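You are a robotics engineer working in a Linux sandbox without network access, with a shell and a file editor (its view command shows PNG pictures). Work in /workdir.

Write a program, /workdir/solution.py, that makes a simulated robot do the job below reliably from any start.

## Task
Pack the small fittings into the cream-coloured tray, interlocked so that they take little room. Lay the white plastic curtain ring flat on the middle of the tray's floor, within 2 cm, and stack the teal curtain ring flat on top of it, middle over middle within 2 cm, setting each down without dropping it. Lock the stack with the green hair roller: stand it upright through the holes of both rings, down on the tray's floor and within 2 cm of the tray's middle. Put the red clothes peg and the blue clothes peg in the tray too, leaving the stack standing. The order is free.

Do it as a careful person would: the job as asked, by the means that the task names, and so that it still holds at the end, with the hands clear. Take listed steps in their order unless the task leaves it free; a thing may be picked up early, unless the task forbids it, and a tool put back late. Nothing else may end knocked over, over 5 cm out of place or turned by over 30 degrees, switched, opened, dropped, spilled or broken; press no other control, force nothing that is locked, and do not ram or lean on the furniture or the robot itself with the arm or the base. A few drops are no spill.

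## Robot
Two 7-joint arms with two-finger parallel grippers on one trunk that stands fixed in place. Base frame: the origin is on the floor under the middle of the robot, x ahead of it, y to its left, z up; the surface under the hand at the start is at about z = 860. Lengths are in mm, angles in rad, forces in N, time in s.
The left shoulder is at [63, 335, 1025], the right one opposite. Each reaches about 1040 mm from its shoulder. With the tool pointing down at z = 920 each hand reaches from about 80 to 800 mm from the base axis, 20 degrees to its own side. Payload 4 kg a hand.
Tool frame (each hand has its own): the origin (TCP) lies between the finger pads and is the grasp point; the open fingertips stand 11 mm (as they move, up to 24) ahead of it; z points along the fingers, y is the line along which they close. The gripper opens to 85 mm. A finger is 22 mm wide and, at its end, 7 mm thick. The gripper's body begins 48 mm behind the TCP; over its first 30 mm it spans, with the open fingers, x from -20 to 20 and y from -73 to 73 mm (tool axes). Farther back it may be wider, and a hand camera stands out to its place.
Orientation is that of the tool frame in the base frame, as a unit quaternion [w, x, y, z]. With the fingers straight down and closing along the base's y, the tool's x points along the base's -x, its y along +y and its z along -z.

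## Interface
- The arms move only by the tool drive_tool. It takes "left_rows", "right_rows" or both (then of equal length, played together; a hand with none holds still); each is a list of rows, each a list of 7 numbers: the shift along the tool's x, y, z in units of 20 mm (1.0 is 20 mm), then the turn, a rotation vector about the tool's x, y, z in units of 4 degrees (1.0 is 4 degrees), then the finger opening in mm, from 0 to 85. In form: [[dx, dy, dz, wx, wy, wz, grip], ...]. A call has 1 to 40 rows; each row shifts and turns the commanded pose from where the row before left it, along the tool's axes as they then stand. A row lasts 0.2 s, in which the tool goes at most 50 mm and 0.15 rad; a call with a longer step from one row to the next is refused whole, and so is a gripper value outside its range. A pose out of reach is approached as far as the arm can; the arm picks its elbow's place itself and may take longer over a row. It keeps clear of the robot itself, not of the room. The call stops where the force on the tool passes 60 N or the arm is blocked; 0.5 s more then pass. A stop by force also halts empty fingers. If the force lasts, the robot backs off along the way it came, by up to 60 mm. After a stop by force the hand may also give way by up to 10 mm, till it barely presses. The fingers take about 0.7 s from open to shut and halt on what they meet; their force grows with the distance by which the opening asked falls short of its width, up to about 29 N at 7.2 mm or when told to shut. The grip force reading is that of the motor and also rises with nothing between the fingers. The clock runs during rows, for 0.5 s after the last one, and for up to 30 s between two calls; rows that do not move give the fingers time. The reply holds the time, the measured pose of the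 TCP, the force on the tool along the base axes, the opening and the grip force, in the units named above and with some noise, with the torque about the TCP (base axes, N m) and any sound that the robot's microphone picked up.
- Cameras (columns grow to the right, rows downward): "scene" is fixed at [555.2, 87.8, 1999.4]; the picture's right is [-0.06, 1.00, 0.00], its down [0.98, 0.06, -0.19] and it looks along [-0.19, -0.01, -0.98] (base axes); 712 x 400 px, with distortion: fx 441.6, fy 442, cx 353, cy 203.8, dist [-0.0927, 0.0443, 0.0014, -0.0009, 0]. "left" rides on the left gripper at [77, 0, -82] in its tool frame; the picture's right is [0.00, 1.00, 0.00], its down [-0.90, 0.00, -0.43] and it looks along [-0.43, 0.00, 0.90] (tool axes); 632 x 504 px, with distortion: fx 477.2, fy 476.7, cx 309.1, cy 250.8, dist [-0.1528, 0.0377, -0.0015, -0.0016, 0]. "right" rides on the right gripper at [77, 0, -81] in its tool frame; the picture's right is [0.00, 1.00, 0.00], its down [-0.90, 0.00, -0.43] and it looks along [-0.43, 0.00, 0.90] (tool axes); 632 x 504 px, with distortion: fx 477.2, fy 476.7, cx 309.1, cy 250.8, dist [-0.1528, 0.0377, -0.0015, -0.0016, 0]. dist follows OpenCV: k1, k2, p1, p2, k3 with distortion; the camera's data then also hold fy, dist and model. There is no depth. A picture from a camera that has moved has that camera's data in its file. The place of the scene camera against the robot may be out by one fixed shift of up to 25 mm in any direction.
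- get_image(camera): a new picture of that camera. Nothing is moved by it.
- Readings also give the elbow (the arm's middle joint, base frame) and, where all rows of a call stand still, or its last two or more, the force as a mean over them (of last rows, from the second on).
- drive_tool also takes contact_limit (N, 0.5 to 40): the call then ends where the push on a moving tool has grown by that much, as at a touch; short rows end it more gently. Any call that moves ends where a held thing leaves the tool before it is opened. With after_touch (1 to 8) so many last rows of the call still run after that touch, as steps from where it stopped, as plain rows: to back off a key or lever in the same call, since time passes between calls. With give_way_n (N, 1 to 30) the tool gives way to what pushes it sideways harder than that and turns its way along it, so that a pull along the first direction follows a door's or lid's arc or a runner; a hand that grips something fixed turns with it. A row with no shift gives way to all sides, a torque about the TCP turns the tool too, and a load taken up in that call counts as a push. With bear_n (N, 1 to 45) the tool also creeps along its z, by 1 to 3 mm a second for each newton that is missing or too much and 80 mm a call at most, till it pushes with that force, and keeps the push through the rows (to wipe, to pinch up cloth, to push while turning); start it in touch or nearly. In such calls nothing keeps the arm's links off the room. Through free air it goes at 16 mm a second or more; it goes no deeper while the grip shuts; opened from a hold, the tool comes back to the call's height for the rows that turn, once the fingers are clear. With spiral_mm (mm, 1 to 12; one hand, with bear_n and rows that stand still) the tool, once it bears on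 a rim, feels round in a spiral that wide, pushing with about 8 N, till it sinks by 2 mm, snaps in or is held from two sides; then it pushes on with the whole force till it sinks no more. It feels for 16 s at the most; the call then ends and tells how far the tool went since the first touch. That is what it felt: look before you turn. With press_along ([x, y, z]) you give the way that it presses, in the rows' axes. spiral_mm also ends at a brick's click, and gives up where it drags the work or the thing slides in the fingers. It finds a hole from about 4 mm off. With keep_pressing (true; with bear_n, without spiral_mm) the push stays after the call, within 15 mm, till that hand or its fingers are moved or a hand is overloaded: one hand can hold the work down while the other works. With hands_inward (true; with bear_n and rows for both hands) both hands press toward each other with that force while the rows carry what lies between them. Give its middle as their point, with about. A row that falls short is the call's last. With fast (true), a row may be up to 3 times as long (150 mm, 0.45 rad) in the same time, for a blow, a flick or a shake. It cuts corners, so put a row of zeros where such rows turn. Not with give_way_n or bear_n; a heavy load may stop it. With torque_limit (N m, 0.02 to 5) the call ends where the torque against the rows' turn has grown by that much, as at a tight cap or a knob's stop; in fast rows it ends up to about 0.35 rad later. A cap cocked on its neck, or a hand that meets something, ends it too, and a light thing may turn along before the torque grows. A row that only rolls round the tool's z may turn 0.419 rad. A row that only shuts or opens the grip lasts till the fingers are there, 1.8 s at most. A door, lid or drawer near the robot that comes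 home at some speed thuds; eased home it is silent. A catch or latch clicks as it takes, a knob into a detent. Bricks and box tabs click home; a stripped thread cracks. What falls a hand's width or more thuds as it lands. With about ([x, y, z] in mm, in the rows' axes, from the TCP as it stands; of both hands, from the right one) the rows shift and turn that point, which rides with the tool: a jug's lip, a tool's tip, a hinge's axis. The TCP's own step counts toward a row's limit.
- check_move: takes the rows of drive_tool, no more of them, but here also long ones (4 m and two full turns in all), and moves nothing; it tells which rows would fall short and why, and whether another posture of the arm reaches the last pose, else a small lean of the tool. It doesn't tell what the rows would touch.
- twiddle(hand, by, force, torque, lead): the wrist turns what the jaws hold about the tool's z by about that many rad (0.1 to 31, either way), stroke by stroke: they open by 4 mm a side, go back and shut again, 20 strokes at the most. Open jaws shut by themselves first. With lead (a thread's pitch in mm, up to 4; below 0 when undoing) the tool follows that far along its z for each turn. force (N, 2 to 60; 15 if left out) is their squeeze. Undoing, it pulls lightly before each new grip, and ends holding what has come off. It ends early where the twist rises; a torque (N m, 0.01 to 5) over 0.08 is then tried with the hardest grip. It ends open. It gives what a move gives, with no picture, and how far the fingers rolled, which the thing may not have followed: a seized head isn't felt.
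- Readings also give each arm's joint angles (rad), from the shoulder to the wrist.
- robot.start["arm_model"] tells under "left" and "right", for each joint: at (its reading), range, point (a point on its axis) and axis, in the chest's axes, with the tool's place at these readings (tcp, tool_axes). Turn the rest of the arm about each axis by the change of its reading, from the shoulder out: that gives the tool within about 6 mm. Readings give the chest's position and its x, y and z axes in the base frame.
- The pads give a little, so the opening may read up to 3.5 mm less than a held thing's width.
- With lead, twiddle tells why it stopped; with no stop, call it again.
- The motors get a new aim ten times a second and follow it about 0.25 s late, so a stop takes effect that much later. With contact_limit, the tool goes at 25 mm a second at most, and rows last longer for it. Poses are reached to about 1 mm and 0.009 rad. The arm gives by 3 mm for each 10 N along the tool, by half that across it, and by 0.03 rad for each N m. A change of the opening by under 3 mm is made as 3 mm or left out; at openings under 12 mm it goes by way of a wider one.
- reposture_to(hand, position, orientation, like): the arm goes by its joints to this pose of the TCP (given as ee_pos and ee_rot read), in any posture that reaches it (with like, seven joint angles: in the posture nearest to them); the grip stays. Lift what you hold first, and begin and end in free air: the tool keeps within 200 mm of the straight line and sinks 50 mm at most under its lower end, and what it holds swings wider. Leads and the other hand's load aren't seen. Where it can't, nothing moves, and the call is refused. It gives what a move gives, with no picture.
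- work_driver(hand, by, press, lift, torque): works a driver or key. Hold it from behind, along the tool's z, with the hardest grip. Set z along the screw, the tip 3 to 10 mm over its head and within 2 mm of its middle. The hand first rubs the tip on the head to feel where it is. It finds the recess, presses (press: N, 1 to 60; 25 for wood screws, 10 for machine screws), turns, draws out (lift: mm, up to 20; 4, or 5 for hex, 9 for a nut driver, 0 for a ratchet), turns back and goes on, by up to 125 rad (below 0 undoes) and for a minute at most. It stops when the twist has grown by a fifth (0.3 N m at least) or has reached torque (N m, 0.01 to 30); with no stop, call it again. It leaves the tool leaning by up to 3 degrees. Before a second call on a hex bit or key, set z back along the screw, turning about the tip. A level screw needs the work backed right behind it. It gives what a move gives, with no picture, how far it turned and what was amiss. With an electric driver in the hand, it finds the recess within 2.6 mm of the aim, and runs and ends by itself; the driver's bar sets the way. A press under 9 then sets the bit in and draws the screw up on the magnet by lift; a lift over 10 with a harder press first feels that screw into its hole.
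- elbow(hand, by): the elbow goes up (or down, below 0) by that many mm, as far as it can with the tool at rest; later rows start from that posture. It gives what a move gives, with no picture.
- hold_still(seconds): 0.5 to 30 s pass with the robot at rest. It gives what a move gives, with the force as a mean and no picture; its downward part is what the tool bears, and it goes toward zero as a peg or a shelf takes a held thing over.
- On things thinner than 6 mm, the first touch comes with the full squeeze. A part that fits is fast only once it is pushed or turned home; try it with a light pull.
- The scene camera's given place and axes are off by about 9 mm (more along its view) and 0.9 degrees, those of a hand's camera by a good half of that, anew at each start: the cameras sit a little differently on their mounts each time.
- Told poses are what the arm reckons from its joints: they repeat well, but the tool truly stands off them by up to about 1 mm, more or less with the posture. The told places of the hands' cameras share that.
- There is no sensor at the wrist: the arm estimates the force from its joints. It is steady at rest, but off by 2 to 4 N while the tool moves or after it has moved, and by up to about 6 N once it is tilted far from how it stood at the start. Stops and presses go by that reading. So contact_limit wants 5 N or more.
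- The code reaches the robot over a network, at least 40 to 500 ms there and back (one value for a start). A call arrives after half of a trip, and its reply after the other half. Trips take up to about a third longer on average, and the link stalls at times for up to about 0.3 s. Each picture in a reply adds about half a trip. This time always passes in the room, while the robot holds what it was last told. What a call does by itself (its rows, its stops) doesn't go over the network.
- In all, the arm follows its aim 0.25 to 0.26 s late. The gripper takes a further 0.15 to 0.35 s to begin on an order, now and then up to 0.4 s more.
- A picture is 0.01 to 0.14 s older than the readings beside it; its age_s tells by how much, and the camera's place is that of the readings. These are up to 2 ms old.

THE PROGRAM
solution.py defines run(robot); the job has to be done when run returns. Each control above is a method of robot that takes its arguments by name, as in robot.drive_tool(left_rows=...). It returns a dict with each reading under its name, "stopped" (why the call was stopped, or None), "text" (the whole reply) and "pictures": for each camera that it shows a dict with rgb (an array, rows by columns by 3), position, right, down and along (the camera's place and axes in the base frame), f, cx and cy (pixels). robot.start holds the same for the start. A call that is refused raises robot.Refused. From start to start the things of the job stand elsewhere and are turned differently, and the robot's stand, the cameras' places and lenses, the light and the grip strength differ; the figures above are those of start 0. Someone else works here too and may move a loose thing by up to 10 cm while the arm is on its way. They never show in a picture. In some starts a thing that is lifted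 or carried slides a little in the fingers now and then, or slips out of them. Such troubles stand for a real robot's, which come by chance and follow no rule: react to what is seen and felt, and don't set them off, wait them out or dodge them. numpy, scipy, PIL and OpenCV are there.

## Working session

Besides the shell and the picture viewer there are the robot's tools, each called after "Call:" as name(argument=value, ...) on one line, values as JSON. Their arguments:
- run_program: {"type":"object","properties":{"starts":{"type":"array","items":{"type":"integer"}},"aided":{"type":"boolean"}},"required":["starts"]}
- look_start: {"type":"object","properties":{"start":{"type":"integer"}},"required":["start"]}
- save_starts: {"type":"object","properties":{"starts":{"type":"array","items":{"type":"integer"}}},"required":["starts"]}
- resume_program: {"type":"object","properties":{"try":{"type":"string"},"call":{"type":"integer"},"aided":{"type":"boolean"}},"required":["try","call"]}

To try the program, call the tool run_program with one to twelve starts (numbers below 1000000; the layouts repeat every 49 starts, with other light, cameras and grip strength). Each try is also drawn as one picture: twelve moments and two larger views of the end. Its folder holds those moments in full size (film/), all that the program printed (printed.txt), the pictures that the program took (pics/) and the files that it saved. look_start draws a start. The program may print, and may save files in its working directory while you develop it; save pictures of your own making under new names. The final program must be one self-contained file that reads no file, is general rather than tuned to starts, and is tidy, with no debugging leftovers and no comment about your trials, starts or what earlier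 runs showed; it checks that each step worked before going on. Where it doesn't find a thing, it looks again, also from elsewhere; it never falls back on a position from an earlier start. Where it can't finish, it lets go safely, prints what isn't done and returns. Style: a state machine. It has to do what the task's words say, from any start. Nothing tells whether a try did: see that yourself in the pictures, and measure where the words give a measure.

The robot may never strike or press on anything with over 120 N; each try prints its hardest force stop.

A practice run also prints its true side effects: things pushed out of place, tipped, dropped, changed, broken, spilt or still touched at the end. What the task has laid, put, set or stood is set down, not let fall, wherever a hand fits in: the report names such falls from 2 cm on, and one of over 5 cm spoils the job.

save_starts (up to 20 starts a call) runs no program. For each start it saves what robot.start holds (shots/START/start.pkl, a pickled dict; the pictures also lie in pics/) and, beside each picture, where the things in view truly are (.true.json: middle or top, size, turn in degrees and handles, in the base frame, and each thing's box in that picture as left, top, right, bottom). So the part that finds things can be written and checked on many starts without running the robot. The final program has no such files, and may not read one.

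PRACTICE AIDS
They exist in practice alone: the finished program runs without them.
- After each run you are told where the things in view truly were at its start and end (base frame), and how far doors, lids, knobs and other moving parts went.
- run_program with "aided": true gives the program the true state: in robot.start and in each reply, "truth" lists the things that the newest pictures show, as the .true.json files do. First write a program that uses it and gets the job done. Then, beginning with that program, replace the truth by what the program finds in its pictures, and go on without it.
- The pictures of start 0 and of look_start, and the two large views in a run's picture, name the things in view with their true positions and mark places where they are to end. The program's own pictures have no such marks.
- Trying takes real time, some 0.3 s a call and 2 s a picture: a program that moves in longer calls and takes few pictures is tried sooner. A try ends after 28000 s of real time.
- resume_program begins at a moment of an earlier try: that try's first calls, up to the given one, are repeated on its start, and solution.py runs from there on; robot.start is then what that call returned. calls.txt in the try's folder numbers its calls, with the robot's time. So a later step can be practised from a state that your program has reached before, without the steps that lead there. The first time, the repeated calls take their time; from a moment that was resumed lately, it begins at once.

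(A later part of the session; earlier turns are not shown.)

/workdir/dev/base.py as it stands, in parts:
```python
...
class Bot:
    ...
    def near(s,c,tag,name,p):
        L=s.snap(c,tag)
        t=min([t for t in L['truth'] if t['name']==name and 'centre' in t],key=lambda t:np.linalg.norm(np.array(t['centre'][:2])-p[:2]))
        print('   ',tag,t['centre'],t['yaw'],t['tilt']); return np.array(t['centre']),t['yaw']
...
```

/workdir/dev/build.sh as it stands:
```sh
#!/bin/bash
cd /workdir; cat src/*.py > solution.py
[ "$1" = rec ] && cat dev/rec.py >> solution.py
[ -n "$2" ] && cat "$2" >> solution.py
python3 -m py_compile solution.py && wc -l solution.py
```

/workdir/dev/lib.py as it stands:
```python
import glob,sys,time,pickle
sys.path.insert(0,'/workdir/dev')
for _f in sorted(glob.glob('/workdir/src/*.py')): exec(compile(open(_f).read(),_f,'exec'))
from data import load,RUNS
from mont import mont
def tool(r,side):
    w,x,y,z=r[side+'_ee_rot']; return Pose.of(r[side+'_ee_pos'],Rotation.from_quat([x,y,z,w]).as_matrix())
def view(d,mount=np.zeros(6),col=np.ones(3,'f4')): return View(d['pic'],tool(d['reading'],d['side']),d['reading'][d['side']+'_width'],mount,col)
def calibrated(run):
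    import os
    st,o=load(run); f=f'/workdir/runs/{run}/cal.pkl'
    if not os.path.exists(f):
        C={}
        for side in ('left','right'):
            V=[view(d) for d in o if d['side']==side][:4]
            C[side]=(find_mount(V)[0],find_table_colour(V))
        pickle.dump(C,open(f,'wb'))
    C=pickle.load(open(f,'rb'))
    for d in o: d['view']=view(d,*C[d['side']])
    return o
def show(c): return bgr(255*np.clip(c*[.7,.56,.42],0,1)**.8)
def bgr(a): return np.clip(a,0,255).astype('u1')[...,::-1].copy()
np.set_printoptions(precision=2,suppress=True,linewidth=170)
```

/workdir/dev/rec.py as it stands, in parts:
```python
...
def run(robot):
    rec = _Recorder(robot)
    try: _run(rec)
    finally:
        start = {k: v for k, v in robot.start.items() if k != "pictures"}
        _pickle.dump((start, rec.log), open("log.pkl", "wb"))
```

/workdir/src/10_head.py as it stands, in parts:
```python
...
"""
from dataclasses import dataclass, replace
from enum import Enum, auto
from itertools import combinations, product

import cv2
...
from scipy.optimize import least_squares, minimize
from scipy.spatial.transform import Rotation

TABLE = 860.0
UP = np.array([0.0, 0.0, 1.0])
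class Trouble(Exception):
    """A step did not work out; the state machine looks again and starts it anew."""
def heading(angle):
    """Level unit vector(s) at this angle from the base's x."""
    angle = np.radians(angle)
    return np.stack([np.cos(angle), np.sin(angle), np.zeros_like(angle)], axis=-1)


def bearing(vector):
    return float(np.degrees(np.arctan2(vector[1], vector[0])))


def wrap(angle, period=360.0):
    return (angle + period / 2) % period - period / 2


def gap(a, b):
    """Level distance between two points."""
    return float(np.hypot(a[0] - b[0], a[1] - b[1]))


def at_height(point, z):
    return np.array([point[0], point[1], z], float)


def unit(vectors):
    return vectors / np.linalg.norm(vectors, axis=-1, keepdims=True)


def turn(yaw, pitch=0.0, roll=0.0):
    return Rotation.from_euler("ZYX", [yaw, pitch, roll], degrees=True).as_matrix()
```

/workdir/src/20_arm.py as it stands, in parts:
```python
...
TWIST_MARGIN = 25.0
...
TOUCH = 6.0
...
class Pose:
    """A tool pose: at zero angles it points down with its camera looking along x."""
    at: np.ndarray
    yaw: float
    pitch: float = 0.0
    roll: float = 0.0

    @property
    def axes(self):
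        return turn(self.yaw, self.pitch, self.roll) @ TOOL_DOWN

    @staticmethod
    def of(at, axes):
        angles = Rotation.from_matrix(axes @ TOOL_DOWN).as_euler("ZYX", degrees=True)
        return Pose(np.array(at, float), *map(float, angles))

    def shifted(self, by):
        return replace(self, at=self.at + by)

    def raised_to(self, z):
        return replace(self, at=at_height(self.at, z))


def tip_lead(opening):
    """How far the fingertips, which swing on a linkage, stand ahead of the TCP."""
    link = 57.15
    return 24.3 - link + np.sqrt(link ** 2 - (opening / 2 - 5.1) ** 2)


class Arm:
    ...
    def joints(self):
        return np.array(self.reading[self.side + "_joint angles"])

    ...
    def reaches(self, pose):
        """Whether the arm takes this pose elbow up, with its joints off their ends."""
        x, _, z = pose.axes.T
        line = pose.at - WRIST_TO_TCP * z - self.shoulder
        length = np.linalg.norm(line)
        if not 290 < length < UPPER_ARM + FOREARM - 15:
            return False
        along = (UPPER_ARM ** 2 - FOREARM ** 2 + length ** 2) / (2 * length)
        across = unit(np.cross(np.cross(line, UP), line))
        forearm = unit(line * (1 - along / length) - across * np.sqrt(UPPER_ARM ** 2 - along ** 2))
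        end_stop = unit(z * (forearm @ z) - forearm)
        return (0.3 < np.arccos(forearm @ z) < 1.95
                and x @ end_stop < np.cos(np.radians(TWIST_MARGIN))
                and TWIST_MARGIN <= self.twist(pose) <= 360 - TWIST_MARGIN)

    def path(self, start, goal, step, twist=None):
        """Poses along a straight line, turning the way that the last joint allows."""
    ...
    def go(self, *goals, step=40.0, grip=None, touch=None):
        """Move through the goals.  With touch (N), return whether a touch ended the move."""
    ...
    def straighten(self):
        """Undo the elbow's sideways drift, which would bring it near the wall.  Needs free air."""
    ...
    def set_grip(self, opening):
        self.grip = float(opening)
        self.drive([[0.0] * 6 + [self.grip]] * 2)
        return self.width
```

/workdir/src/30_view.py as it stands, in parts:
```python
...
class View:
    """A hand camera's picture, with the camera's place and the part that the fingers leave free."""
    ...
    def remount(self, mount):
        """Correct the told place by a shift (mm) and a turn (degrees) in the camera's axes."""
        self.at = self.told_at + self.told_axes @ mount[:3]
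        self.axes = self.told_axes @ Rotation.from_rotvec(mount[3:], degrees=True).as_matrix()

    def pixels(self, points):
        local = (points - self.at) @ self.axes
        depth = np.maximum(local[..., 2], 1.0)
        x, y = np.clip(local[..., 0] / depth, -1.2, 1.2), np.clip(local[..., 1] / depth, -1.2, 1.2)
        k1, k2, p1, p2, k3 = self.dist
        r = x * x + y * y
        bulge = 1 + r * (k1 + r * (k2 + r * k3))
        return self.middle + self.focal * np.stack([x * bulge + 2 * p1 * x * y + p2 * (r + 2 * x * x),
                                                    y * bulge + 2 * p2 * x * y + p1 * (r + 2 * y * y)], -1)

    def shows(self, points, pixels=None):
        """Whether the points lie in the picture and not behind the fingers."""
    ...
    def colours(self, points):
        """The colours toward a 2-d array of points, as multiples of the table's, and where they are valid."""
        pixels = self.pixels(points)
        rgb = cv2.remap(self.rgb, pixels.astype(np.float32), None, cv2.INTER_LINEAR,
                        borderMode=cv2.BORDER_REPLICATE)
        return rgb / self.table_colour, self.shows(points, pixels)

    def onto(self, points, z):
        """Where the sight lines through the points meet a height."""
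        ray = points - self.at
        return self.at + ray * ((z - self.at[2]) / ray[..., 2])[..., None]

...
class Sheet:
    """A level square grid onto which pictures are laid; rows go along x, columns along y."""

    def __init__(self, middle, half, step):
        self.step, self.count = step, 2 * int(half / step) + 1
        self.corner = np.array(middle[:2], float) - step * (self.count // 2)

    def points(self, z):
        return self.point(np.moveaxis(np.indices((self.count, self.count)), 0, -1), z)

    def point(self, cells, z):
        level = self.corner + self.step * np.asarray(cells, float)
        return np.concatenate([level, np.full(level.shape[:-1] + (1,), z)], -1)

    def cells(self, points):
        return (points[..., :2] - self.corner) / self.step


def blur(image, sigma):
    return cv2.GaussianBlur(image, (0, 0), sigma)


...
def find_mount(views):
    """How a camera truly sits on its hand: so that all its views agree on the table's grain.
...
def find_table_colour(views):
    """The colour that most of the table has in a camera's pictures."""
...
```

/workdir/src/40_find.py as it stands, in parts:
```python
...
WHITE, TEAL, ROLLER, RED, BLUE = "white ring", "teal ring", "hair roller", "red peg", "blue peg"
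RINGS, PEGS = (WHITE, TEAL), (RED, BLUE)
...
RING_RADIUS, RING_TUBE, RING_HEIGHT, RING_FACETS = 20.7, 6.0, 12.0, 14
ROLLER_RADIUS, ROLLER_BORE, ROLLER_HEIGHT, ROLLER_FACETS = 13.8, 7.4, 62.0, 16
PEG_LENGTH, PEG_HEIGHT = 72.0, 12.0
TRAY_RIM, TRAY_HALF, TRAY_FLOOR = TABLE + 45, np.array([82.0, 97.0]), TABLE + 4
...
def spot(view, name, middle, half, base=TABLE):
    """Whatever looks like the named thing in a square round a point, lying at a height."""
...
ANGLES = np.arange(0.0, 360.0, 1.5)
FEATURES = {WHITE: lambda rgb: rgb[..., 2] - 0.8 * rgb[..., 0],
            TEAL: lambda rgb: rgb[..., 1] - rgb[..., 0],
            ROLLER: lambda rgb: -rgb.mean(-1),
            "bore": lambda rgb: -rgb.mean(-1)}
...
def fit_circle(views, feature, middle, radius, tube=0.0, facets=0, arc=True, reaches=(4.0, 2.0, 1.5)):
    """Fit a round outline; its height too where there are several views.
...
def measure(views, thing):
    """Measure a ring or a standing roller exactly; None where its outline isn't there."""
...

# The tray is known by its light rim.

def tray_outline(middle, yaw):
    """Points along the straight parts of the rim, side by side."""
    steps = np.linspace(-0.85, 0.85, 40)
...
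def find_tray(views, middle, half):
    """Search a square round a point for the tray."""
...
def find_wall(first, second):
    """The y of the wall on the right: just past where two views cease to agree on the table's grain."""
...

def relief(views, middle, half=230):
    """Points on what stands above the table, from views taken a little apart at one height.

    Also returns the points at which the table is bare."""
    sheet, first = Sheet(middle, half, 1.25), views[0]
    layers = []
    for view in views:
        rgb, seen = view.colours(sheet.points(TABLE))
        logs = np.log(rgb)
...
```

View /workdir/view/a.png

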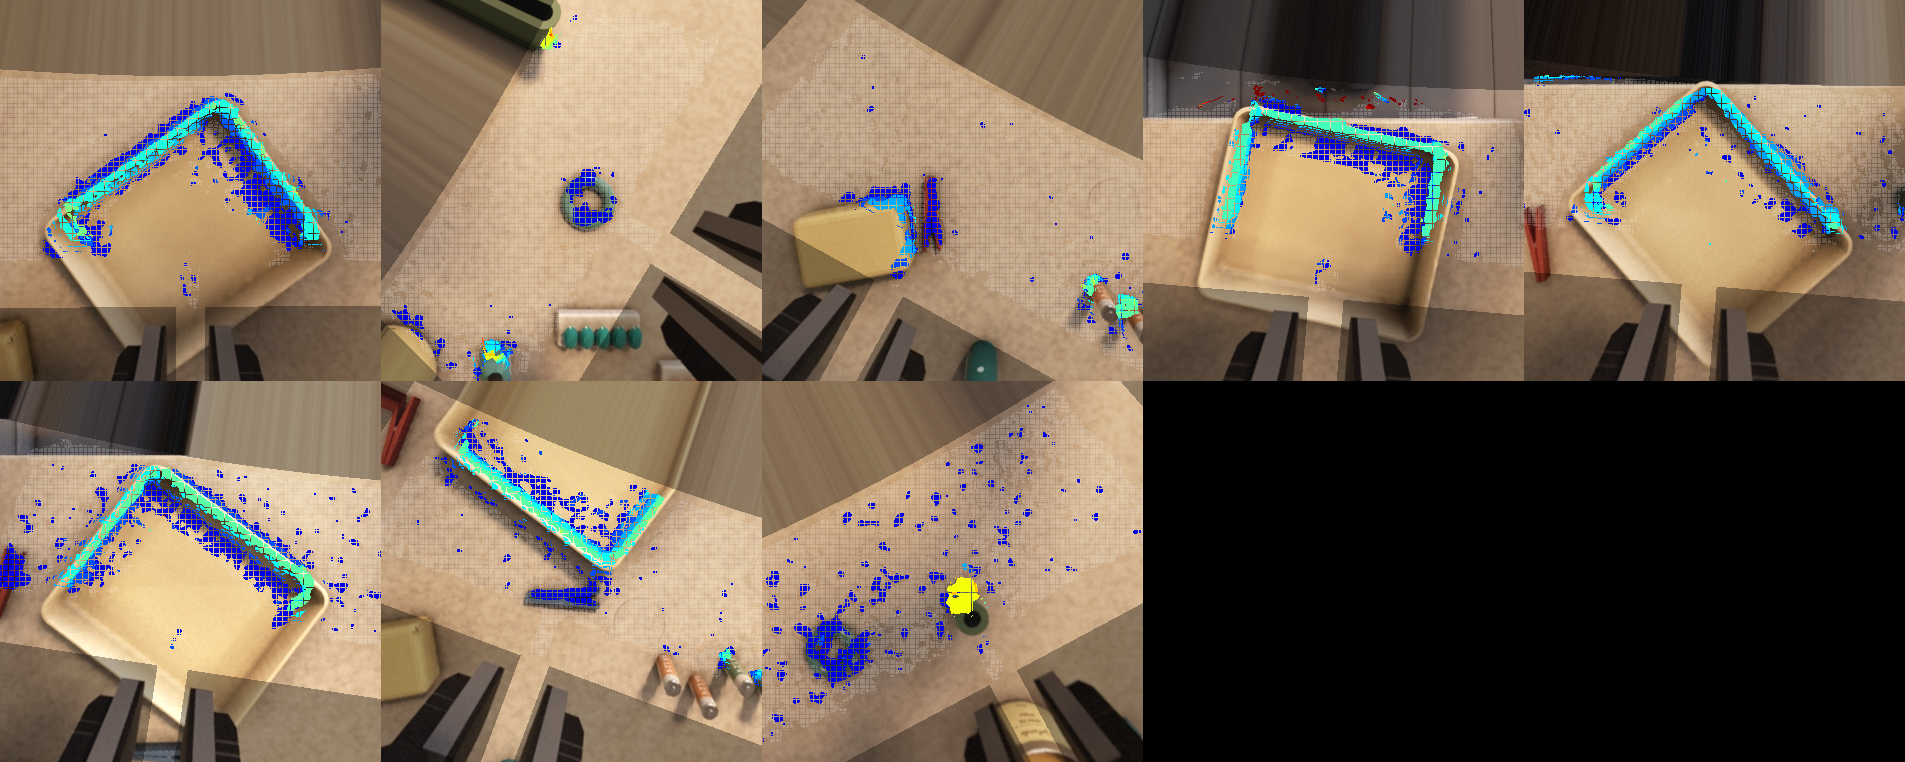

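```bash
cd /workdir && python3 - <<'E'
s=open('src/40_find.py').read()
old=s[s.index("def relief("):]
new='''def relief(views, middle, half=175):
    """Points on what stands above the table, from views taken a little apart at one height.

    Also returns the points at which the table is bare."""
    sheet, first = Sheet(middle, half, 1.0), views[0]
    layers = []
    for view in views:
        rgb, seen = view.colours(sheet.points(TABLE))
        logs = np.log(rgb)
        layers.append(np.dstack([np.tanh((blur(logs, 0.8) - blur(logs, 5.0)) / 0.06), seen]).astype(np.float32))
    slides = [(view.at - first.at)[:2] / sheet.step for view in views[1:]]
    stretches = np.arange(-24, 45) / np.linalg.norm(slides[0])
    costs = np.zeros((len(stretches), sheet.count, sheet.count), np.float32)
    for cost, stretch in zip(costs, stretches):
        for layer, (down, right) in zip(layers[1:], slides):
            moved = cv2.warpAffine(layer, np.array([[1, 0, right * stretch], [0, 1, down * stretch]]), layer.shape[:2])
            both = cv2.blur(moved[..., 3] * layers[0][..., 3], (9, 9)) > 0.999
            cost += np.where(both, blur(np.abs(moved - layers[0])[..., :3].mean(-1), 2.5) / len(slides), np.inf)
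    known = np.isfinite(costs)
    usual = np.where(known, costs, 0).sum(0) / np.maximum(known.sum(0), 1)
    best = costs.argmin(0)
    rivals = np.where(np.abs(np.arange(len(costs))[:, None, None] - best) > 2, costs, np.inf).min(0)
    sure = (costs.min(0) < np.minimum(0.6 * usual, 0.8 * rivals)) & (usual > 0.2) & known[stretches == 0][0]
    heights = TABLE + (first.at[2] - TABLE) * stretches[best] / (1 + stretches[best])
    steady = ndimage.maximum_filter(best, 3) - ndimage.minimum_filter(best, 3) <= 2
    raised = ndimage.binary_opening(sure & steady & (heights > TABLE + 16), np.ones((3, 3)))
    points = first.onto(sheet.points(TABLE), heights)
    return points[raised], points[sure & (np.abs(heights - TABLE) < 16)]
'''
s=s.replace(old,new)
# held roller
s=s.replace('''

# The tray is known by its light rim.
''','''

def locate_held_roller(view, foot, axes):
    """Follow the roller's sliding in the fingers from its bore and the near edge of its foot.

    Takes a guess of the foot's middle and of the roller's axes; returns both anew, or None."""
    for reaches in ((5.0, 3.0, 1.5), (2.0, 1.2), (1.2,)):
        local = view.seen_from(foot, axes)
        bore = fit_circle([local], FEATURES["bore"], UP * ROLLER_HEIGHT, ROLLER_BORE, reaches=reaches)
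        top = local.at + (bore.middle - local.at) * ROLLER_BORE / (ROLLER_BORE + bore.swell)
        near_side = heading(ANGLES) @ unit(at_height(local.at, 0)) > 0.2
        base = fit_circle([local], FEATURES[ROLLER], UP * (top[2] - ROLLER_HEIGHT), ROLLER_RADIUS,
                          arc=near_side, reaches=2 * np.array(reaches))
        upright = unit(top - base.middle)
        foot = foot + axes @ (top - ROLLER_HEIGHT * upright)
        axes = axes @ Rotation.from_rotvec(np.cross(UP, upright)).as_matrix()
    debug("held", round(bore.swell, 2), round(bore.share, 2), round(base.swell, 2), round(base.share, 2))
    return (foot, axes) if bore.share > 0.6 and base.share > 0.25 and abs(base.swell) < 1 else None


# The tray is known by its light rim.
''')
open('src/40_find.py','w').write(s)
s=open('src/30_view.py').read()
s=s.replace('''    def pixels(self, points):''','''    def seen_from(self, origin, axes):
        """The same view in the frame of a thing."""
        view = copy(self)
        view.at, view.axes = (self.at - origin) @ axes, axes.T @ self.axes
        view.tool = Pose.of((self.tool.at - origin) @ axes, axes.T @ self.tool.axes)
        return view

    def pixels(self, points):''')
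open('src/30_view.py','w').write(s)
s=open('src/10_head.py').read()
s=s.replace("from dataclasses import","from copy import copy\nfrom dataclasses import").replace("from enum import Enum, auto\n","from enum import Enum, auto\nfrom functools import cached_property\n")
s=s.replace("from scipy.spatial.transform","from scipy.spatial import cKDTree\nfrom scipy.spatial.transform")
open('src/10_head.py','w').write(s)
s=open('src/20_arm.py').read()
s=s.replace("    @property\n    def axes(self):","    @cached_property\n    def axes(self):").replace("290 < length","265 < length")
open('src/20_arm.py','w').write(s)
E
cat > src/50_scene.py <<'E'


# ---------------------------------------------------------------- what is known of the table

OPEN = 85.0


def hand_blocks(opening):
    """The hand as blocks in the tool's frame: least x, most x, half width along y, front z, back z."""
    tip, half = tip_lead(opening), opening / 2
    return np.array([[-11, 11, half + 7.5, tip, tip - 7],                   # fingertips
                     [-12, 12, half + 14, tip - 7, tip - 42],               # fingers
                     [-20, 20, half + 30, tip - 43, tip - 58],              # knuckles
                     [-20, 20, min(max(half + 40, 60), 73), tip - 58, -78],
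                     [-46, 46, 73, -78, -230],                              # body and wrist
                     [40, 115, 65, -60, -135],                              # camera
                     [-85, 85, 85, -250, -360]])                            # last arm joint


def skin(thing):
    """Points on the top of a thing."""
    if thing.name == "tray":
        edge = np.linspace(-1, 1, 50)
        square = np.concatenate([np.c_[edge, np.full(50, side)] for side in (-1, 1)])
        level = np.concatenate([np.r_[square, square[:, ::-1]] * (TRAY_HALF + wall) for wall in (-3, 3)])
        return at_height(thing.at, TRAY_RIM) + level @ heading(np.array([thing.yaw, thing.yaw + 90]))
    if thing.name in PEGS or thing.fallen:
        length, nose, tail, height = (ROLLER_HEIGHT, 14, 14, 24) if thing.fallen else (PEG_LENGTH, 5, 9, PEG_HEIGHT)
        level = [(along * length, side * np.interp(along, (-0.5, 0.5), (tail, nose)))
                 for along, side in product(np.linspace(-0.5, 0.5, 17), (-1, 0, 1))]
        return thing.at + UP * height / 2 + np.array(level) @ heading(np.array([thing.yaw, thing.yaw + 90]))
    radius, height = (14, ROLLER_HEIGHT) if thing.name == ROLLER else (27, RING_HEIGHT)
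    return thing.at + UP * height / 2 + np.concatenate([r * heading(ANGLES[::6]) for r in (radius, radius / 2)])


def thinned(points, cell=3.0):
    return points[np.unique(np.rint(points / cell).astype(int), axis=0, return_index=True)[1]]


class Scene:
    """The tray, the fittings, the wall and the clutter, as last seen."""

    def __init__(self):
        self.tray, self.things, self.wall = None, {}, None
        self.clutter, self.bare = np.empty((0, 3)), np.empty((0, 3))
        self.lookalikes = []

    def in_tray(self, point, inset=0.0):
        return bool((np.abs((point - self.tray.at) @ turn(self.tray.yaw))[..., :2] < TRAY_HALF - inset).all())

    def ground(self, point):
        return TRAY_FLOOR if self.tray and self.in_tray(point) else TABLE

    def sightings(self, views, name, middle=None, half=330):
        """Where the views show the named thing, the best borne out first."""
        found = [thing for view in views
                 for thing in spot(view, name, view.spot() if middle is None else middle, half,
                                   TABLE if middle is None else self.ground(middle))
                 if not any(name == other.name and gap(thing.at, other.at) < 25 for other in self.lookalikes)]
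        return sorted(found, key=lambda thing: (thing.fallen, -thing.score - 0.5 * sum(
            other.score for other in found if gap(thing.at, other.at) < 10)))

    def identify(self, views, name, middle, half):
        """The named thing as measured in views taken a little apart; None if they don't show it."""
        found = self.sightings(views, name, middle, half)
        for thing in found[:6]:
            if name in PEGS or thing.fallen:
                same = [other for other in found if gap(thing.at, other.at) < 6]
                if len(same) >= min(2, len(views)):
                    return replace(thing, at=np.mean([other.at for other in same], axis=0))
            elif exact := measure(views, thing):
                return exact
        return None

    def map_clutter(self, views, middle):
        """Renew what is known of the other things round a point."""
        raised, bare = relief(views, middle)
        known = np.concatenate([skin(thing) for thing in (self.tray, *self.things.values())])
        distance, nearest = cKDTree(known[:, :2]).query(raised[:, :2])
        raised = raised[(distance > 9) | (raised[:, 2] > known[nearest, 2] + 25)]
        raised = raised[[not self.in_tray(point) for point in raised]]
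        renewed = np.all([view.shows(self.clutter) for view in views], axis=0) & \
            (np.abs(views[0].onto(self.clutter, TABLE) - middle)[:, :2] < 160).all(1)
        self.clutter = thinned(np.r_[self.clutter[~renewed], raised])
        self.bare = thinned(np.r_[self.bare, bare * [1, 1, 0]], 10.0)

    def obstacles(self, near, but=()):
        """Points in all that stands near a point, down to the table."""
        tops = np.concatenate([self.clutter, skin(self.tray),
                               *(skin(thing) for name, thing in self.things.items() if name not in but)])
        tops = tops[np.linalg.norm(tops[:, :2] - near[:2], axis=1) < 260]
        tall = tops[tops[:, 2] > TABLE + 100]
        points = np.concatenate([tops - UP * z for z in range(0, 90, 15)] + [tall + UP * z for z in (40, 80, 120)])
        return thinned(points[points[:, 2] > TABLE])

    def room(self, pose, opening, obstacles):
        """The least distance from the hand to the obstacles and the wall."""
        x0, x1, half, front, back = hand_blocks(opening).T[..., None]
        x, y, z = ((obstacles - pose.at) @ pose.axes).T
        outside = np.array([np.maximum(x0 - x, x - x1), np.abs(y) - half, np.maximum(z - front, back - z)])
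        distance = np.linalg.norm(np.maximum(outside, 0), axis=0) + np.minimum(outside.max(0), 0)
        a, b, c = pose.axes[1]
        rightmost = pose.at[1] + (np.minimum(a * x0, a * x1) - abs(b) * half + np.minimum(c * front, c * back)).min()
        return min(distance.min(initial=np.inf), rightmost - self.wall)
E
cat > src/60_hand.py <<'E'


# ---------------------------------------------------------------- hands and grasps

CRUISE = TABLE + 260          # an empty hand clears everything on the table at this height
CARRY = TABLE + 90            # a carried thing's underside clears all low things at this height
STEREO_BASE = 30.0
LEANS = [(0, 0)] + [(sign * pitch, 0) for pitch in (10, 20, 28) for sign in (1, -1)]
SIDE_LEANS = [(0, sign * roll) for roll in (7, 14) for sign in (1, -1)]


@dataclass(frozen=True)
class Grasp:
    """A tool pose at a thing, the opening for it and the room that it leaves."""
    thing: Thing
    pose: Pose
    opening: float
    room: float = 0.0

    @property
    def hover(self):
        return self.pose.shifted(UP * max(CARRY - underside(self.thing), 40))

    def moved(self, at, yaw):
        """The same grasp with the thing standing elsewhere."""
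        spin = yaw - self.thing.yaw
        pose = replace(self.pose, at=at + turn(spin) @ (self.pose.at - self.thing.at), yaw=self.pose.yaw + spin)
        return replace(self, thing=replace(self.thing, at=at, yaw=yaw), pose=pose)


@dataclass(frozen=True)
class Grip:
    """How a kind of thing is held."""
    height: float       # of the thing
    width: float        # between the pads
    openings: tuple     # on the way down, the best first
    tips: float         # height of the fingertips over its underside
    ahead: float = 0.0  # from its middle along its heading


def grip_of(thing):
    if thing.name in RINGS:
        return Grip(RING_HEIGHT, 46.8, (64, 56), 2.0)
    if thing.name in PEGS:
        return Grip(PEG_HEIGHT, 12.5, (30, 23), 2.0, 13.0)
    return Grip(24.2, 27.0, (44, 37), 4.0) if thing.fallen else Grip(ROLLER_HEIGHT, 24.2, (42, 35), 40.0)


def underside(thing):
    return thing.at[2] - grip_of(thing).height / 2


def grasp_at(thing, yaw, lean, opening):
    """The grasp with this heading and lean whose lowest finger corner is at the proper height."""
    grip, pose = grip_of(thing), Pose(thing.at, yaw, *lean)
    x, y, z = pose.axes.T
    tips = underside(thing) + grip.tips + 11 * abs(x[2]) + (opening / 2 + 7) * abs(y[2])
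    middle = at_height(thing.at + grip.ahead * heading(thing.yaw), underside(thing) + (grip.tips + grip.height) / 2)
    return Grasp(thing, replace(pose, at=middle + z * ((tips - middle[2]) / z[2] - tip_lead(grip.width))), opening)


class Hand(Arm):
    """An arm with its camera, which finds its way about the scene."""

    def __init__(self, robot, side, scene):
        super().__init__(robot, side)
        self.scene = scene
        self.outward = 1 if side == "left" else -1
        self.mount, self.table_colour = np.zeros(6), np.ones(3, np.float32)
        self.calibrated = False

    def look(self):
        picture = self.robot.get_image(camera=self.side)["pictures"][self.side]
        return View(picture, self.pose, self.width, self.mount, self.table_colour)

    def calibrate(self, views):
        mount, agreeing = find_mount(views)
        self.calibrated = agreeing >= 40
        self.mount = mount if self.calibrated else np.zeros(6)
        self.table_colour = find_table_colour(views)
        for view in views:
            view.remount(self.mount)
            view.table_colour = self.table_colour

    def post(self, x, y, yaw):
        """A pose at cruising height, given as for the left hand and mirrored for the right."""
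        return Pose(np.array([x, y * self.outward, CRUISE]), yaw * self.outward)

    def unfold(self):
        """Leave the starting posture, whose elbow may lie near the wall, by way of the table's middle."""
        at = self.post(430, 100, 0).at if self.side == "right" else self.post(340, 330, 0).at
        twist = 180 + 135 * np.sign(self.twist_sign * self.joints[6])
        self.go(Pose(at, bearing(at - self.shoulder) + twist), grip=OPEN)
        self.straighten()

    def inside(self, pose, z):
        """A pose near this one at which the hand can turn freely, off the wall and the table's back."""
        line = at_height(pose.at - self.shoulder, 0)
        at = at_height(self.shoulder + unit(line) * np.clip(np.linalg.norm(line), 300, 470 if z < CRUISE else 560), z)
        if self.scene.wall is not None:
            at[1] = max(at[1], self.scene.wall + 150)
        if z < CRUISE:
            at[0] = min(at[0], 500)
        swing = wrap(bearing(at - self.shoulder) - bearing(line))
        twist = np.clip(self.twist(pose) - swing, TWIST_MARGIN, 360 - TWIST_MARGIN)
        lean = (pose.pitch, pose.roll) if z < CRUISE else (0.0, 0.0)
        return Pose(at, bearing(at - self.shoulder) + twist, *lean)

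    def clear_way(self, start, goal, opening, obstacles, least=8.0):
        return all(self.reaches(pose) and self.scene.room(pose, opening, obstacles) > least
                   for pose in self.path(start, goal, 30.0))

    def travel(self, goal):
        """Bring the empty hand somewhere, over everything on the table."""
        if self.aim.at[2] < CARRY:
            self.go(self.aim.raised_to(CARRY + 15))
        self.go(self.inside(self.aim, CRUISE), self.inside(goal, CRUISE), grip=OPEN)
        self.straighten()
        self.go(goal)

    def shift(self, goal):
        """Bring the empty hand to a pose nearby, directly if the way is clear."""
        if gap(self.aim.at, goal.at) < 130 and abs(self.twist(goal) - self.twist(self.aim)) < 130 and \
                self.clear_way(self.aim, goal, OPEN, self.scene.obstacles(goal.at)):
            self.go(goal, grip=OPEN)
        else:
            self.travel(goal)

    def carry(self, goal):
        """Bring a held thing somewhere low over the table's front, where nothing tall stands."""
        z = max(self.aim.at[2], goal.at[2])
        self.go(self.inside(self.aim, z), self.inside(goal, z), goal, step=30.0)

    def park(self):
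        rest = self.post(300, 400, 90)
        if np.linalg.norm(self.aim.at - rest.at) > 10:
            self.travel(rest)

    def scan(self, point, variant=0):
        """Three views of a point from above, a little apart."""
        options = []
        for twist, back in product((35, 60, 90, 135, 180, 225, 270, 300, 325), range(50, 260, 30)):
            yaw = bearing(point - self.shoulder) + twist
            first = Pose(at_height(point, CRUISE) - back * heading(yaw), yaw)
            poses = [first.shifted(STEREO_BASE * way) for way in (0, heading(yaw + 90), -heading(yaw))]
            if all(self.reaches(p) and self.scene.room(p, OPEN, np.empty((0, 3))) > 25 for p in poses):
                options.append((back + 0.15 * abs(wrap(twist - self.twist(self.aim) - 130 * variant)), poses))
        if not options:
            raise Trouble(f"the {self.side} hand can't get a view of the place")
        poses = min(options, key=lambda option: option[0])[1]
        self.travel(poses[0])
        views = [self.look()]
        for pose in poses[1:]:
            self.go(pose)
            views.append(self.look())
        return views

    def feel_down(self, goal, step):
        """Go down to a pose; returns whether something bore the hand up before it got there.

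        The force is only an estimate, so a touch counts once it comes twice at one height."""
        last = np.inf
        while self.go(goal, step=step, touch=TOUCH):
            if last - self.aim.at[2] < 1.5:
                return True
            last, step = self.aim.at[2], min(step, 1.5)
        return False

    def settle(self, goal, within=0.3):
        """Bring the hand very near a level place, though its joints stick and jump."""
        self.go(goal)
        for _ in range(6):
            error = at_height(goal.at - self.pose.at, 0)
            if np.linalg.norm(error) < within:
                break
            self.go(self.aim.shifted(error))
E
cat > src/70_job.py <<'E'


# ---------------------------------------------------------------- the job

ORDER = (RED, BLUE, WHITE, TEAL, ROLLER)
PEG_PLACE = 56.0              # from the tray's middle toward its ends
SURVEYS = ([(360, 380, 90), (440, 380, 90), (480, 300, 180), (430, 60, 90), (480, 230, 15)],
           [(300, 120, 180), (300, 400, 150), (540, 400, 60), (540, 90, 0), (450, 200, 270)])
MOST_TRIES, MOST_TROUBLES = 7, 14


class State(Enum):
    UNFOLD = auto()
    SURVEY = auto()
    CHOOSE = auto()
    INSPECT = auto()
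    GRASP = auto()
    PLACE = auto()
    SQUARE = auto()
    INSERT = auto()
    CHECK = auto()
    RECOVER = auto()
    FINISH = auto()
    DONE = auto()


class Packer:
    """The state machine: each state is the method of its name, and returns the next state."""

    def __init__(self, robot):
        self.scene = Scene()
        self.hands = [Hand(robot, side, self.scene) for side in ("left", "right")]
        self.hand = self.hands[0]
        self.name = None                    # the thing in work
        self.held = None                    # its grasp, as it was made
        self.felt = []                      # headings and widths of the grips on the roller
        self.failed = []                    # grasps that did not work
        self.squared = False
        self.tries = dict.fromkeys(ORDER, 0)
        self.surveys = self.troubles = 0

    def run(self):
        state = State.UNFOLD
        while state is not State.DONE:
            try:
                debug(state.name, self.name)
                state = getattr(self, state.name.lower())()
            except Trouble as trouble:
                print(f"{state.name.lower()}, {self.name or 'at the outset'}: {trouble}")
                self.troubles += 1
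                state = State.DONE if state is State.FINISH else \
                    State.RECOVER if self.troubles < MOST_TROUBLES else State.FINISH
        left = [name for name in ORDER if not self.packed(name)]
        print("Not done: " + ", ".join(left) if left else "Done: the stack is locked and both pegs are in the tray.")

    # What is done, and where things belong.

    def packed(self, name):
        things, tray = self.scene.things, self.scene.tray
        if tray is None or name not in things:
            return False
        thing = things[name]
        if name in PEGS:
            clear = min(gap(point, tray.at) for point in skin(thing)) > 40 or self.packed(ROLLER)
            return self.scene.in_tray(skin(thing)) and clear
        level = underside(thing) - TRAY_FLOOR
        if name == WHITE:
            return gap(thing.at, tray.at) < 12 and abs(level) < 5
        if name == TEAL:
            return self.packed(WHITE) and gap(thing.at, things[WHITE].at) < 5 and abs(level - RING_HEIGHT) < 5
        return self.packed(TEAL) and not thing.fallen and gap(thing.at, things[TEAL].at) < 5 and abs(level) < 5

    def places(self, thing):
        """The middles and headings with which a thing can be packed."""
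        tray, lift = self.scene.tray, UP * grip_of(thing).height / 2
        if thing.name in PEGS:
            return [(tray.at + lift + side * PEG_PLACE * heading(tray.yaw + 90), tray.yaw + spin)
                    for side in (1, -1) for spin in (0, 180)]
        if thing.name == WHITE:
            return [(tray.at + lift, yaw) for yaw in range(0, 360, 20)]
        below = self.scene.things[WHITE if thing.name == TEAL else TEAL]
        level = TRAY_FLOOR + (RING_HEIGHT if thing.name == TEAL else 0)
        return [(at_height(below.at, level) + lift, below.yaw + spin) for spin in range(0, 360, 60)]

    def best(self, options, obstacles, follow_up=lambda grasp: True):
        """Of (grasp, cost) pairs, the one that leaves room and suits the arm best."""
        hand, rated = self.hand, []
        for grasp, cost in options:
            if hand.reaches(grasp.pose) and hand.reaches(grasp.hover):
                room = min(self.scene.room(grasp.pose, grasp.opening, obstacles),
                           self.scene.room(grasp.hover, OPEN, obstacles))
                cost += 3 * max(10 - room, 0) + 10 * max(2 - room, 0)
                cost += 0.02 * abs(hand.twist(grasp.pose) - hand.twist(hand.aim))
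                cost += 15 * sum(gap(pose.at, grasp.pose.at) < 15 and abs(wrap(pose.yaw - grasp.pose.yaw)) < 20
                                 for pose in self.failed)
                rated.append((cost, replace(grasp, room=room)))
        rated.sort(key=lambda pair: pair[0])
        return next((grasp for _, grasp in rated if grasp.room > -5 and follow_up(grasp)), None)

    def plan_placing(self, grasp, places):
        release = grip_of(grasp.thing).width + 9
        return self.best([(replace(grasp.moved(at, yaw), opening=release), 0) for at, yaw in places],
                         self.scene.obstacles(places[0][0], but=(self.name, *RINGS)))

    def plan_grasp(self, thing):
        openings, leans = grip_of(thing).openings, LEANS + (SIDE_LEANS if thing.name in PEGS else [])
        if thing.name in PEGS:
            turns = [(replace(thing, yaw=thing.yaw + skew), spin, abs(skew))
                     for skew in (0, 15, -15) for spin in (0, 180)]
        else:
            corners = self.roller_corners(thing) if thing.name == ROLLER else [(thing.yaw, 0)]
            turns = [(replace(thing, yaw=yaw), spin, doubt) for yaw, doubt in corners for spin in range(0, 360, 60)]
        options = [(grasp_at(turned, turned.yaw + spin, lean, opening),
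                    cost + 0.5 * abs(lean[0]) + abs(lean[1]) + 0.4 * (openings[0] - opening))
                   for (turned, spin, cost), lean, opening in product(turns, leans, openings)]
        obstacles = self.scene.obstacles(thing.at, but=(thing.name,))
        hand = self.hand

        def can_go_on(grasp):
            ways_out = (hand.inside(grasp.hover, z) for z in (grasp.hover.at[2], CRUISE))
            return all(hand.clear_way(grasp.hover, way, OPEN, obstacles, min(grasp.room - 1, 8)) for way in ways_out) \
                and self.plan_placing(grasp, self.places(thing))

        grasp = self.best(options, obstacles, can_go_on)
        if grasp is None:
            raise Trouble("no grasp leaves room for the hand")
        return grasp

    def roller_corners(self, roller):
        """The roller is six-sided to the touch: the headings of its corners that fit the widths felt."""
        corners = roller.yaw + np.arange(8) * 360 / ROLLER_FACETS
        misfits = np.zeros(len(corners))
        for age, (spin, width) in enumerate(reversed(self.felt)):
            off_flat = np.abs(wrap(roller.yaw + spin - corners, 60))
            misfits += 0.7 ** age * (28 * np.cos(np.radians(30 - off_flat)) - width) ** 2
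        return [(corners[i], 40 * (misfits[i] - misfits.min())) for i in np.argsort(misfits)[:3]]

    def use_hand_for(self, *points):
        """Take the hand that has the shortest reach to make, and put the other out of its way."""
        def stretch(hand):
            reaches = [gap(point, hand.shoulder) for point in points]
            return max(reaches) + 0.3 * reaches[0]
        self.hand, other = sorted(self.hands, key=stretch)
        other.park()

    def note(self, views, middle, names):
        """Renew the named things from a scan, and forget those that are no longer where it looked."""
        things = self.scene.things
        for name in names:
            if seen := self.scene.identify(views, name, middle, 170):
                things[name] = seen
            elif name in things and gap(things[name].at, middle) < 100:
                del things[name]

    # The states.

    def unfold(self):
        for hand in self.hands:
            hand.unfold()
            hand.park()
        return State.SURVEY

    def survey(self):
        """Look over the whole table for what is missing, each time from other places."""
        scene, views = self.scene, []
        if self.surveys >= 6:
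            return State.FINISH
        self.surveys += 1
        for hand in self.hands:
            hand.park()
        for self.hand in self.hands:
            hand, own = self.hand, []
            first_posts = self.surveys % 2 or scene.wall is None
            for post in SURVEYS[0 if first_posts else 1]:
                hand.go(hand.post(*post))
                hand.straighten()
                own.append(hand.look())
            hand.park()
            if not hand.calibrated:
                hand.calibrate(own)
            if scene.wall is None and hand.side == "right":
                scene.wall = find_wall(*own[:2])
            views += own
        scene.tray = find_tray(views, (420, 0), 430) or scene.tray
        for name in ORDER:
            if name not in scene.things and (found := scene.sightings(views, name)):
                scene.things[name] = found[0]
        debug("wall", scene.wall, scene.tray, *scene.things.values())
        return State.SURVEY if scene.tray is None or scene.wall is None else State.CHECK

    def check(self):
        """See where the tray stands now and what lies in it."""
        scene = self.scene
        if gap(scene.tray.at, self.hand.shoulder) > 560 or not self.name:
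            self.use_hand_for(scene.tray.at)
        views = []
        for variant in range(3):
            aimed = scene.tray.at
            views = self.hand.scan(aimed, variant)
            tray = find_tray(views, aimed, 260)
            scene.tray = tray or scene.tray
            if tray and gap(tray.at, aimed) < 25 and tray.score > 0.7:
                break
        if tray is None:
            return State.SURVEY
        white = scene.things.get(WHITE)
        self.note(views, tray.at, ORDER)
        teal = scene.things.get(TEAL)
        if white and teal and scene.in_tray(teal.at) and underside(teal) > TRAY_FLOOR + RING_HEIGHT / 2:
            scene.things.setdefault(WHITE, replace(white, at=at_height(teal.at, white.at[2])))
        scene.map_clutter(views, tray.at)
        debug("tray", tray, *(t for t in scene.things.values() if scene.in_tray(t.at)))
        return State.CHOOSE

    def choose(self):
        for self.name in ORDER:
            if self.packed(self.name) or self.name in PEGS and self.tries[self.name] >= MOST_TRIES:
                continue
            if self.name not in self.scene.things:
                return State.SURVEY
            if self.name == ROLLER and not self.squared:
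                return State.SQUARE
            self.tries[self.name] += 1
            return State.INSPECT if self.tries[self.name] <= MOST_TRIES else State.FINISH
        return State.FINISH

    def inspect(self):
        """Look at the thing and at what stands round it."""
        scene = self.scene
        for _ in range(3):
            aimed = scene.things[self.name].at
            self.use_hand_for(aimed, scene.tray.at)
            views = self.hand.scan(aimed, self.tries[self.name] - 1)
            self.note(views, aimed, [self.name])
            if self.name not in scene.things:
                return State.SURVEY
            if gap(scene.things[self.name].at, aimed) < 30:
                scene.map_clutter(views, aimed)
                self.felt = []
                return State.GRASP
        raise Trouble("it is somewhere else at each look")

    def hover_over(self):
        """Come over the thing and measure it there, till the grasp planned stands; None if it is gone."""
        hand, things = self.hand, self.scene.things
        grasp = self.plan_grasp(things[self.name])
        for _ in range(4):
            hand.shift(grasp.hover)
            before, view = things[self.name], hand.look()
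            found = [thing for thing in spot(view, self.name, before.at, 70, underside(before))
                     if gap(thing.at, before.at) < 15]
            seen = found and (found[0] if self.name in PEGS else measure([view], found[0]))
            if not seen:
                return None
            if self.name == ROLLER:
                seen = replace(seen, yaw=before.yaw + wrap(seen.yaw - before.yaw, 360 / ROLLER_FACETS))
            things[self.name] = seen
            last, grasp = grasp, self.plan_grasp(seen)
            if gap(last.pose.at, grasp.pose.at) < 8 and abs(wrap(last.pose.yaw - grasp.pose.yaw)) < 10:
                break
        hand.shift(grasp.hover) if gap(hand.aim.at, grasp.hover.at) > 8 else None
        return grasp

    def grasp(self):
        hand, things = self.hand, self.scene.things
        thing = things[self.name]
        things[self.name] = replace(thing, at=thing.at + UP * self.to_level(thing))
        grasp = self.hover_over()
        if grasp is None:
            return State.CHOOSE
        debug("grasp", grasp)
        hand.go(grasp.hover, grip=grasp.opening)
        hand.set_grip(grasp.opening)
        self.failed.append(grasp.pose)
        if hand.feel_down(grasp.pose, 5.0) and hand.aim.at[2] > grasp.pose.at[2] + 2.5:
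            raise Trouble("the fingers met something on the way down")
        width, wanted = hand.set_grip(0), grip_of(grasp.thing).width
        debug("width", width)
        if self.name == ROLLER and wanted + 0.6 < width < 29 and len(self.felt) < 6:
            self.felt.append((grasp.pose.yaw - things[ROLLER].yaw, width))
            self.failed.pop()
            self.let_go(grasp)
            return State.GRASP
        if not wanted - 3 < width < wanted + (3 if self.name in PEGS else 1):
            self.let_go(grasp)
            raise Trouble(f"the grip reads {width:.1f} mm, not {wanted:.1f}")
        self.failed.pop()
        tool = hand.pose
        across = tool.axes[:, 1]
        centred = grasp.thing.at + at_height(across, 0) * ((tool.at - grasp.pose.at) @ across)
        self.held = replace(grasp, thing=replace(grasp.thing, at=centred), pose=replace(grasp.pose, at=tool.at))
        del things[self.name]
        if self.name == ROLLER:
            debug("ref", self.roller_in_hand())
        hand.go(self.held.hover, step=15.0)
        self.keep_holding()
        return State.INSERT if self.name == ROLLER else State.PLACE

    def to_level(self, thing):
        """How far the thing's measured height is from the nearest on which things can lie here."""
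        ground = self.scene.ground(thing.at)
        off = min((ground + step - underside(thing) for step in (0, RING_HEIGHT, 2 * RING_HEIGHT)), key=abs)
        return off if abs(off) < 5 or underside(thing) < ground else 0.0

    def keep_holding(self):
        if self.hand.width < grip_of(self.held.thing).width - 6:
            raise Trouble("it is no longer in the hand")

    def let_go(self, grasp):
        hand = self.hand
        hand.set_grip(grasp.opening)
        self.held = None
        hand.go(hand.aim.raised_to(max(grasp.hover.at[2], hand.aim.at[2] + 30)), step=15.0)

    def set_down(self, placing):
        """Lower the held thing till it bears, and only then open."""
        hand, pose = self.hand, placing.pose
        touched = hand.feel_down(pose.shifted(UP * 6), 5.0)
        if not touched:
            hand.settle(pose.shifted(UP * 4), 0.6)
            touched = hand.go(hand.aim.shifted(-UP * 9), step=1.5, touch=TOUCH)
        high = hand.pose.at[2] - pose.at[2]
        debug("set down", touched, round(high, 1), hand.width)
        if high > (18 if self.name in PEGS else 9):
            raise Trouble("it came to rest too high")
        self.keep_holding()
        self.scene.things[self.name] = placing.thing
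        self.let_go(placing)

    def bring_over_tray(self):
        placing = self.plan_placing(self.held, self.places(self.held.thing))
        if placing is None:
            raise Trouble("there is no room to set it down")
        debug("placing", placing)
        self.hand.carry(placing.hover)
        self.keep_holding()
        return placing

    def aim_at_ring(self, name, placing):
        """Measure the ring that the held thing goes onto, and aim at it."""
        ring, view = self.scene.things[name], self.hand.look()
        seen = measure([view], replace(ring, at=ring.at + UP * self.to_level(ring)))
        if seen is None:
            raise Trouble(f"the {name} is not where it was")
        seen = replace(seen, yaw=ring.yaw + wrap(seen.yaw - ring.yaw, 360 / RING_FACETS))
        self.scene.things[name] = seen
        debug("aim", seen.at - ring.at, seen.yaw - ring.yaw)
        return placing.moved(at_height(seen.at, placing.thing.at[2]),
                             placing.thing.yaw + wrap(seen.yaw - placing.thing.yaw, 60))

    def place(self):
        placing = self.bring_over_tray()
        if self.name == TEAL:
            placing = self.aim_at_ring(WHITE, placing)
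            self.hand.go(placing.hover)
        self.squared = self.squared and self.name in PEGS
        self.set_down(placing)
        return State.CHECK

    def square(self):
        """Pinch both rings at once across each pair of flats, so that their holes line up."""
        scene = self.scene
        teal = scene.things[TEAL]
        stack = replace(teal, at=at_height(teal.at, TRAY_FLOOR + RING_HEIGHT / 2))
        obstacles = scene.obstacles(stack.at, but=RINGS)
        self.squared = True
        for spin in (0, 60, 120):
            pinch = self.best([(grasp_at(stack, stack.yaw + spin + half_turn, lean, 56), 0.5 * abs(lean[0]))
                               for half_turn, lean in product((0, 180), LEANS)], obstacles)
            if pinch is None or pinch.room < 0:
                continue
            self.hand.shift(pinch.hover)
            self.hand.set_grip(pinch.opening)
            if self.hand.feel_down(pinch.pose, 5.0) and self.hand.aim.at[2] > pinch.pose.at[2] + 2.5:
                raise Trouble("the fingers met something beside the stack")
            debug("pinch", self.hand.set_grip(0), self.hand.pose.at - pinch.pose.at, pinch.room)
            self.let_go(pinch)
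        return State.CHECK

    def roller_in_hand(self):
        """The foot's middle and the roller's axes in the tool's frame, as the camera sees them now."""
        view, held = self.hand.look(), self.held
        foot = (held.thing.at - UP * ROLLER_HEIGHT / 2 - held.pose.at) @ held.pose.axes
        tool = view.tool
        found = locate_held_roller(view, tool.at + tool.axes @ foot, tool.axes @ held.pose.axes.T)
        if found is None:
            raise Trouble("the roller can't be made out in the hand")
        seen, axes = (found[0] - tool.at) @ tool.axes, tool.axes.T @ found[1]
        debug("foot", seen - foot, np.degrees(np.arcsin((held.pose.axes @ axes)[:2, 2] @ heading(held.pose.yaw)[:2])))
        return seen, axes

    def insert(self):
        """Feel the roller down through both holes, trying beside the aim where it stands on a ring."""
        hand = self.hand
        placing = self.bring_over_tray()
        hand.go(placing.hover.shifted(-70 * heading(placing.pose.yaw + 90)))
        foot, _ = self.roller_in_hand()
        hand.go(placing.hover, placing.pose.shifted(UP * 45))
        placing = self.aim_at_ring(TEAL, placing)
        pose = placing.pose
        pose = replace(pose, at=at_height(placing.thing.at, TRAY_FLOOR) - pose.axes @ foot)
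        level = 2 * RING_HEIGHT
        for attempt in range(20):
            beside = 0.4 * np.sqrt(attempt) * heading(137.5 * attempt)
            hand.settle(pose.shifted(beside + UP * (level + 2)))
            debug("try", attempt, beside, hand.pose.at - pose.at)
            hand.feel_down(hand.aim.raised_to(pose.at[2] - 5), 1.5)
            level = hand.pose.at[2] - pose.at[2]
            debug("level", hand.pose.at - pose.at)
            if level < 4:
                self.scene.things[ROLLER] = placing.thing
                self.let_go(placing)
                return State.CHECK
            hand.go(hand.aim.shifted(UP * 3))
        raise Trouble("it does not go through the rings")

    def recover(self):
        """Put back what is still held, get the hand clear and look again."""
        hand, held = self.hand, self.held
        if held and hand.width > grip_of(held.thing).width - 6:
            hand.go(hand.aim.raised_to(max(held.hover.at[2], hand.aim.at[2])), step=15.0)
            hand.carry(held.hover)
            self.set_down(replace(held, opening=grip_of(held.thing).openings[-1]))
        elif held:
            self.scene.things[self.name] = replace(held.thing, at=at_height(hand.aim.at, held.thing.at[2]))
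            self.held = None
        return State.CHECK if self.scene.tray and self.scene.wall else State.SURVEY

    def finish(self):
        for hand in self.hands:
            hand.park()
        return State.DONE


def run(robot):
    Packer(robot).run()
E
cat >> dev/rec.py <<'E'
np.set_printoptions(precision=1, suppress=True)
def _short(x):
    if isinstance(x, Thing): return f"<{x.name} {x.at} y{x.yaw:.0f} s{x.score:.2f}{' fallen' if x.fallen else ''}>"
    if isinstance(x, Pose): return f"({x.at} y{wrap(x.yaw):.0f} p{x.pitch:.0f} r{x.roll:.0f})"
    if isinstance(x, Grasp): return f"{_short(x.thing)} {_short(x.pose)} o{x.opening:.0f} room{x.room:.0f}"
    if isinstance(x, float): return f"{x:.2f}"
    if isinstance(x, tuple): return ""
    return str(x)
_DEBUG = []; _REC = []
def debug(*a):
    global TAG
    if isinstance(a[0], str) and a[0].isupper(): TAG = a
    _DEBUG.append(f"[{len(_REC[0].log) if _REC else 0}] " + " ".join(map(_short, a)))
    if _REC: open("debug.txt", "w").write("\n".join(_DEBUG) + "\n")
E
sed -i 's/    rec = _Recorder(robot)/    rec = _Recorder(robot); _REC.append(rec)/' dev/rec.py
echo 'def debug(*a): pass' >> dev/lib.py
dev/build.sh rec
```

```text
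1455 solution.py
```

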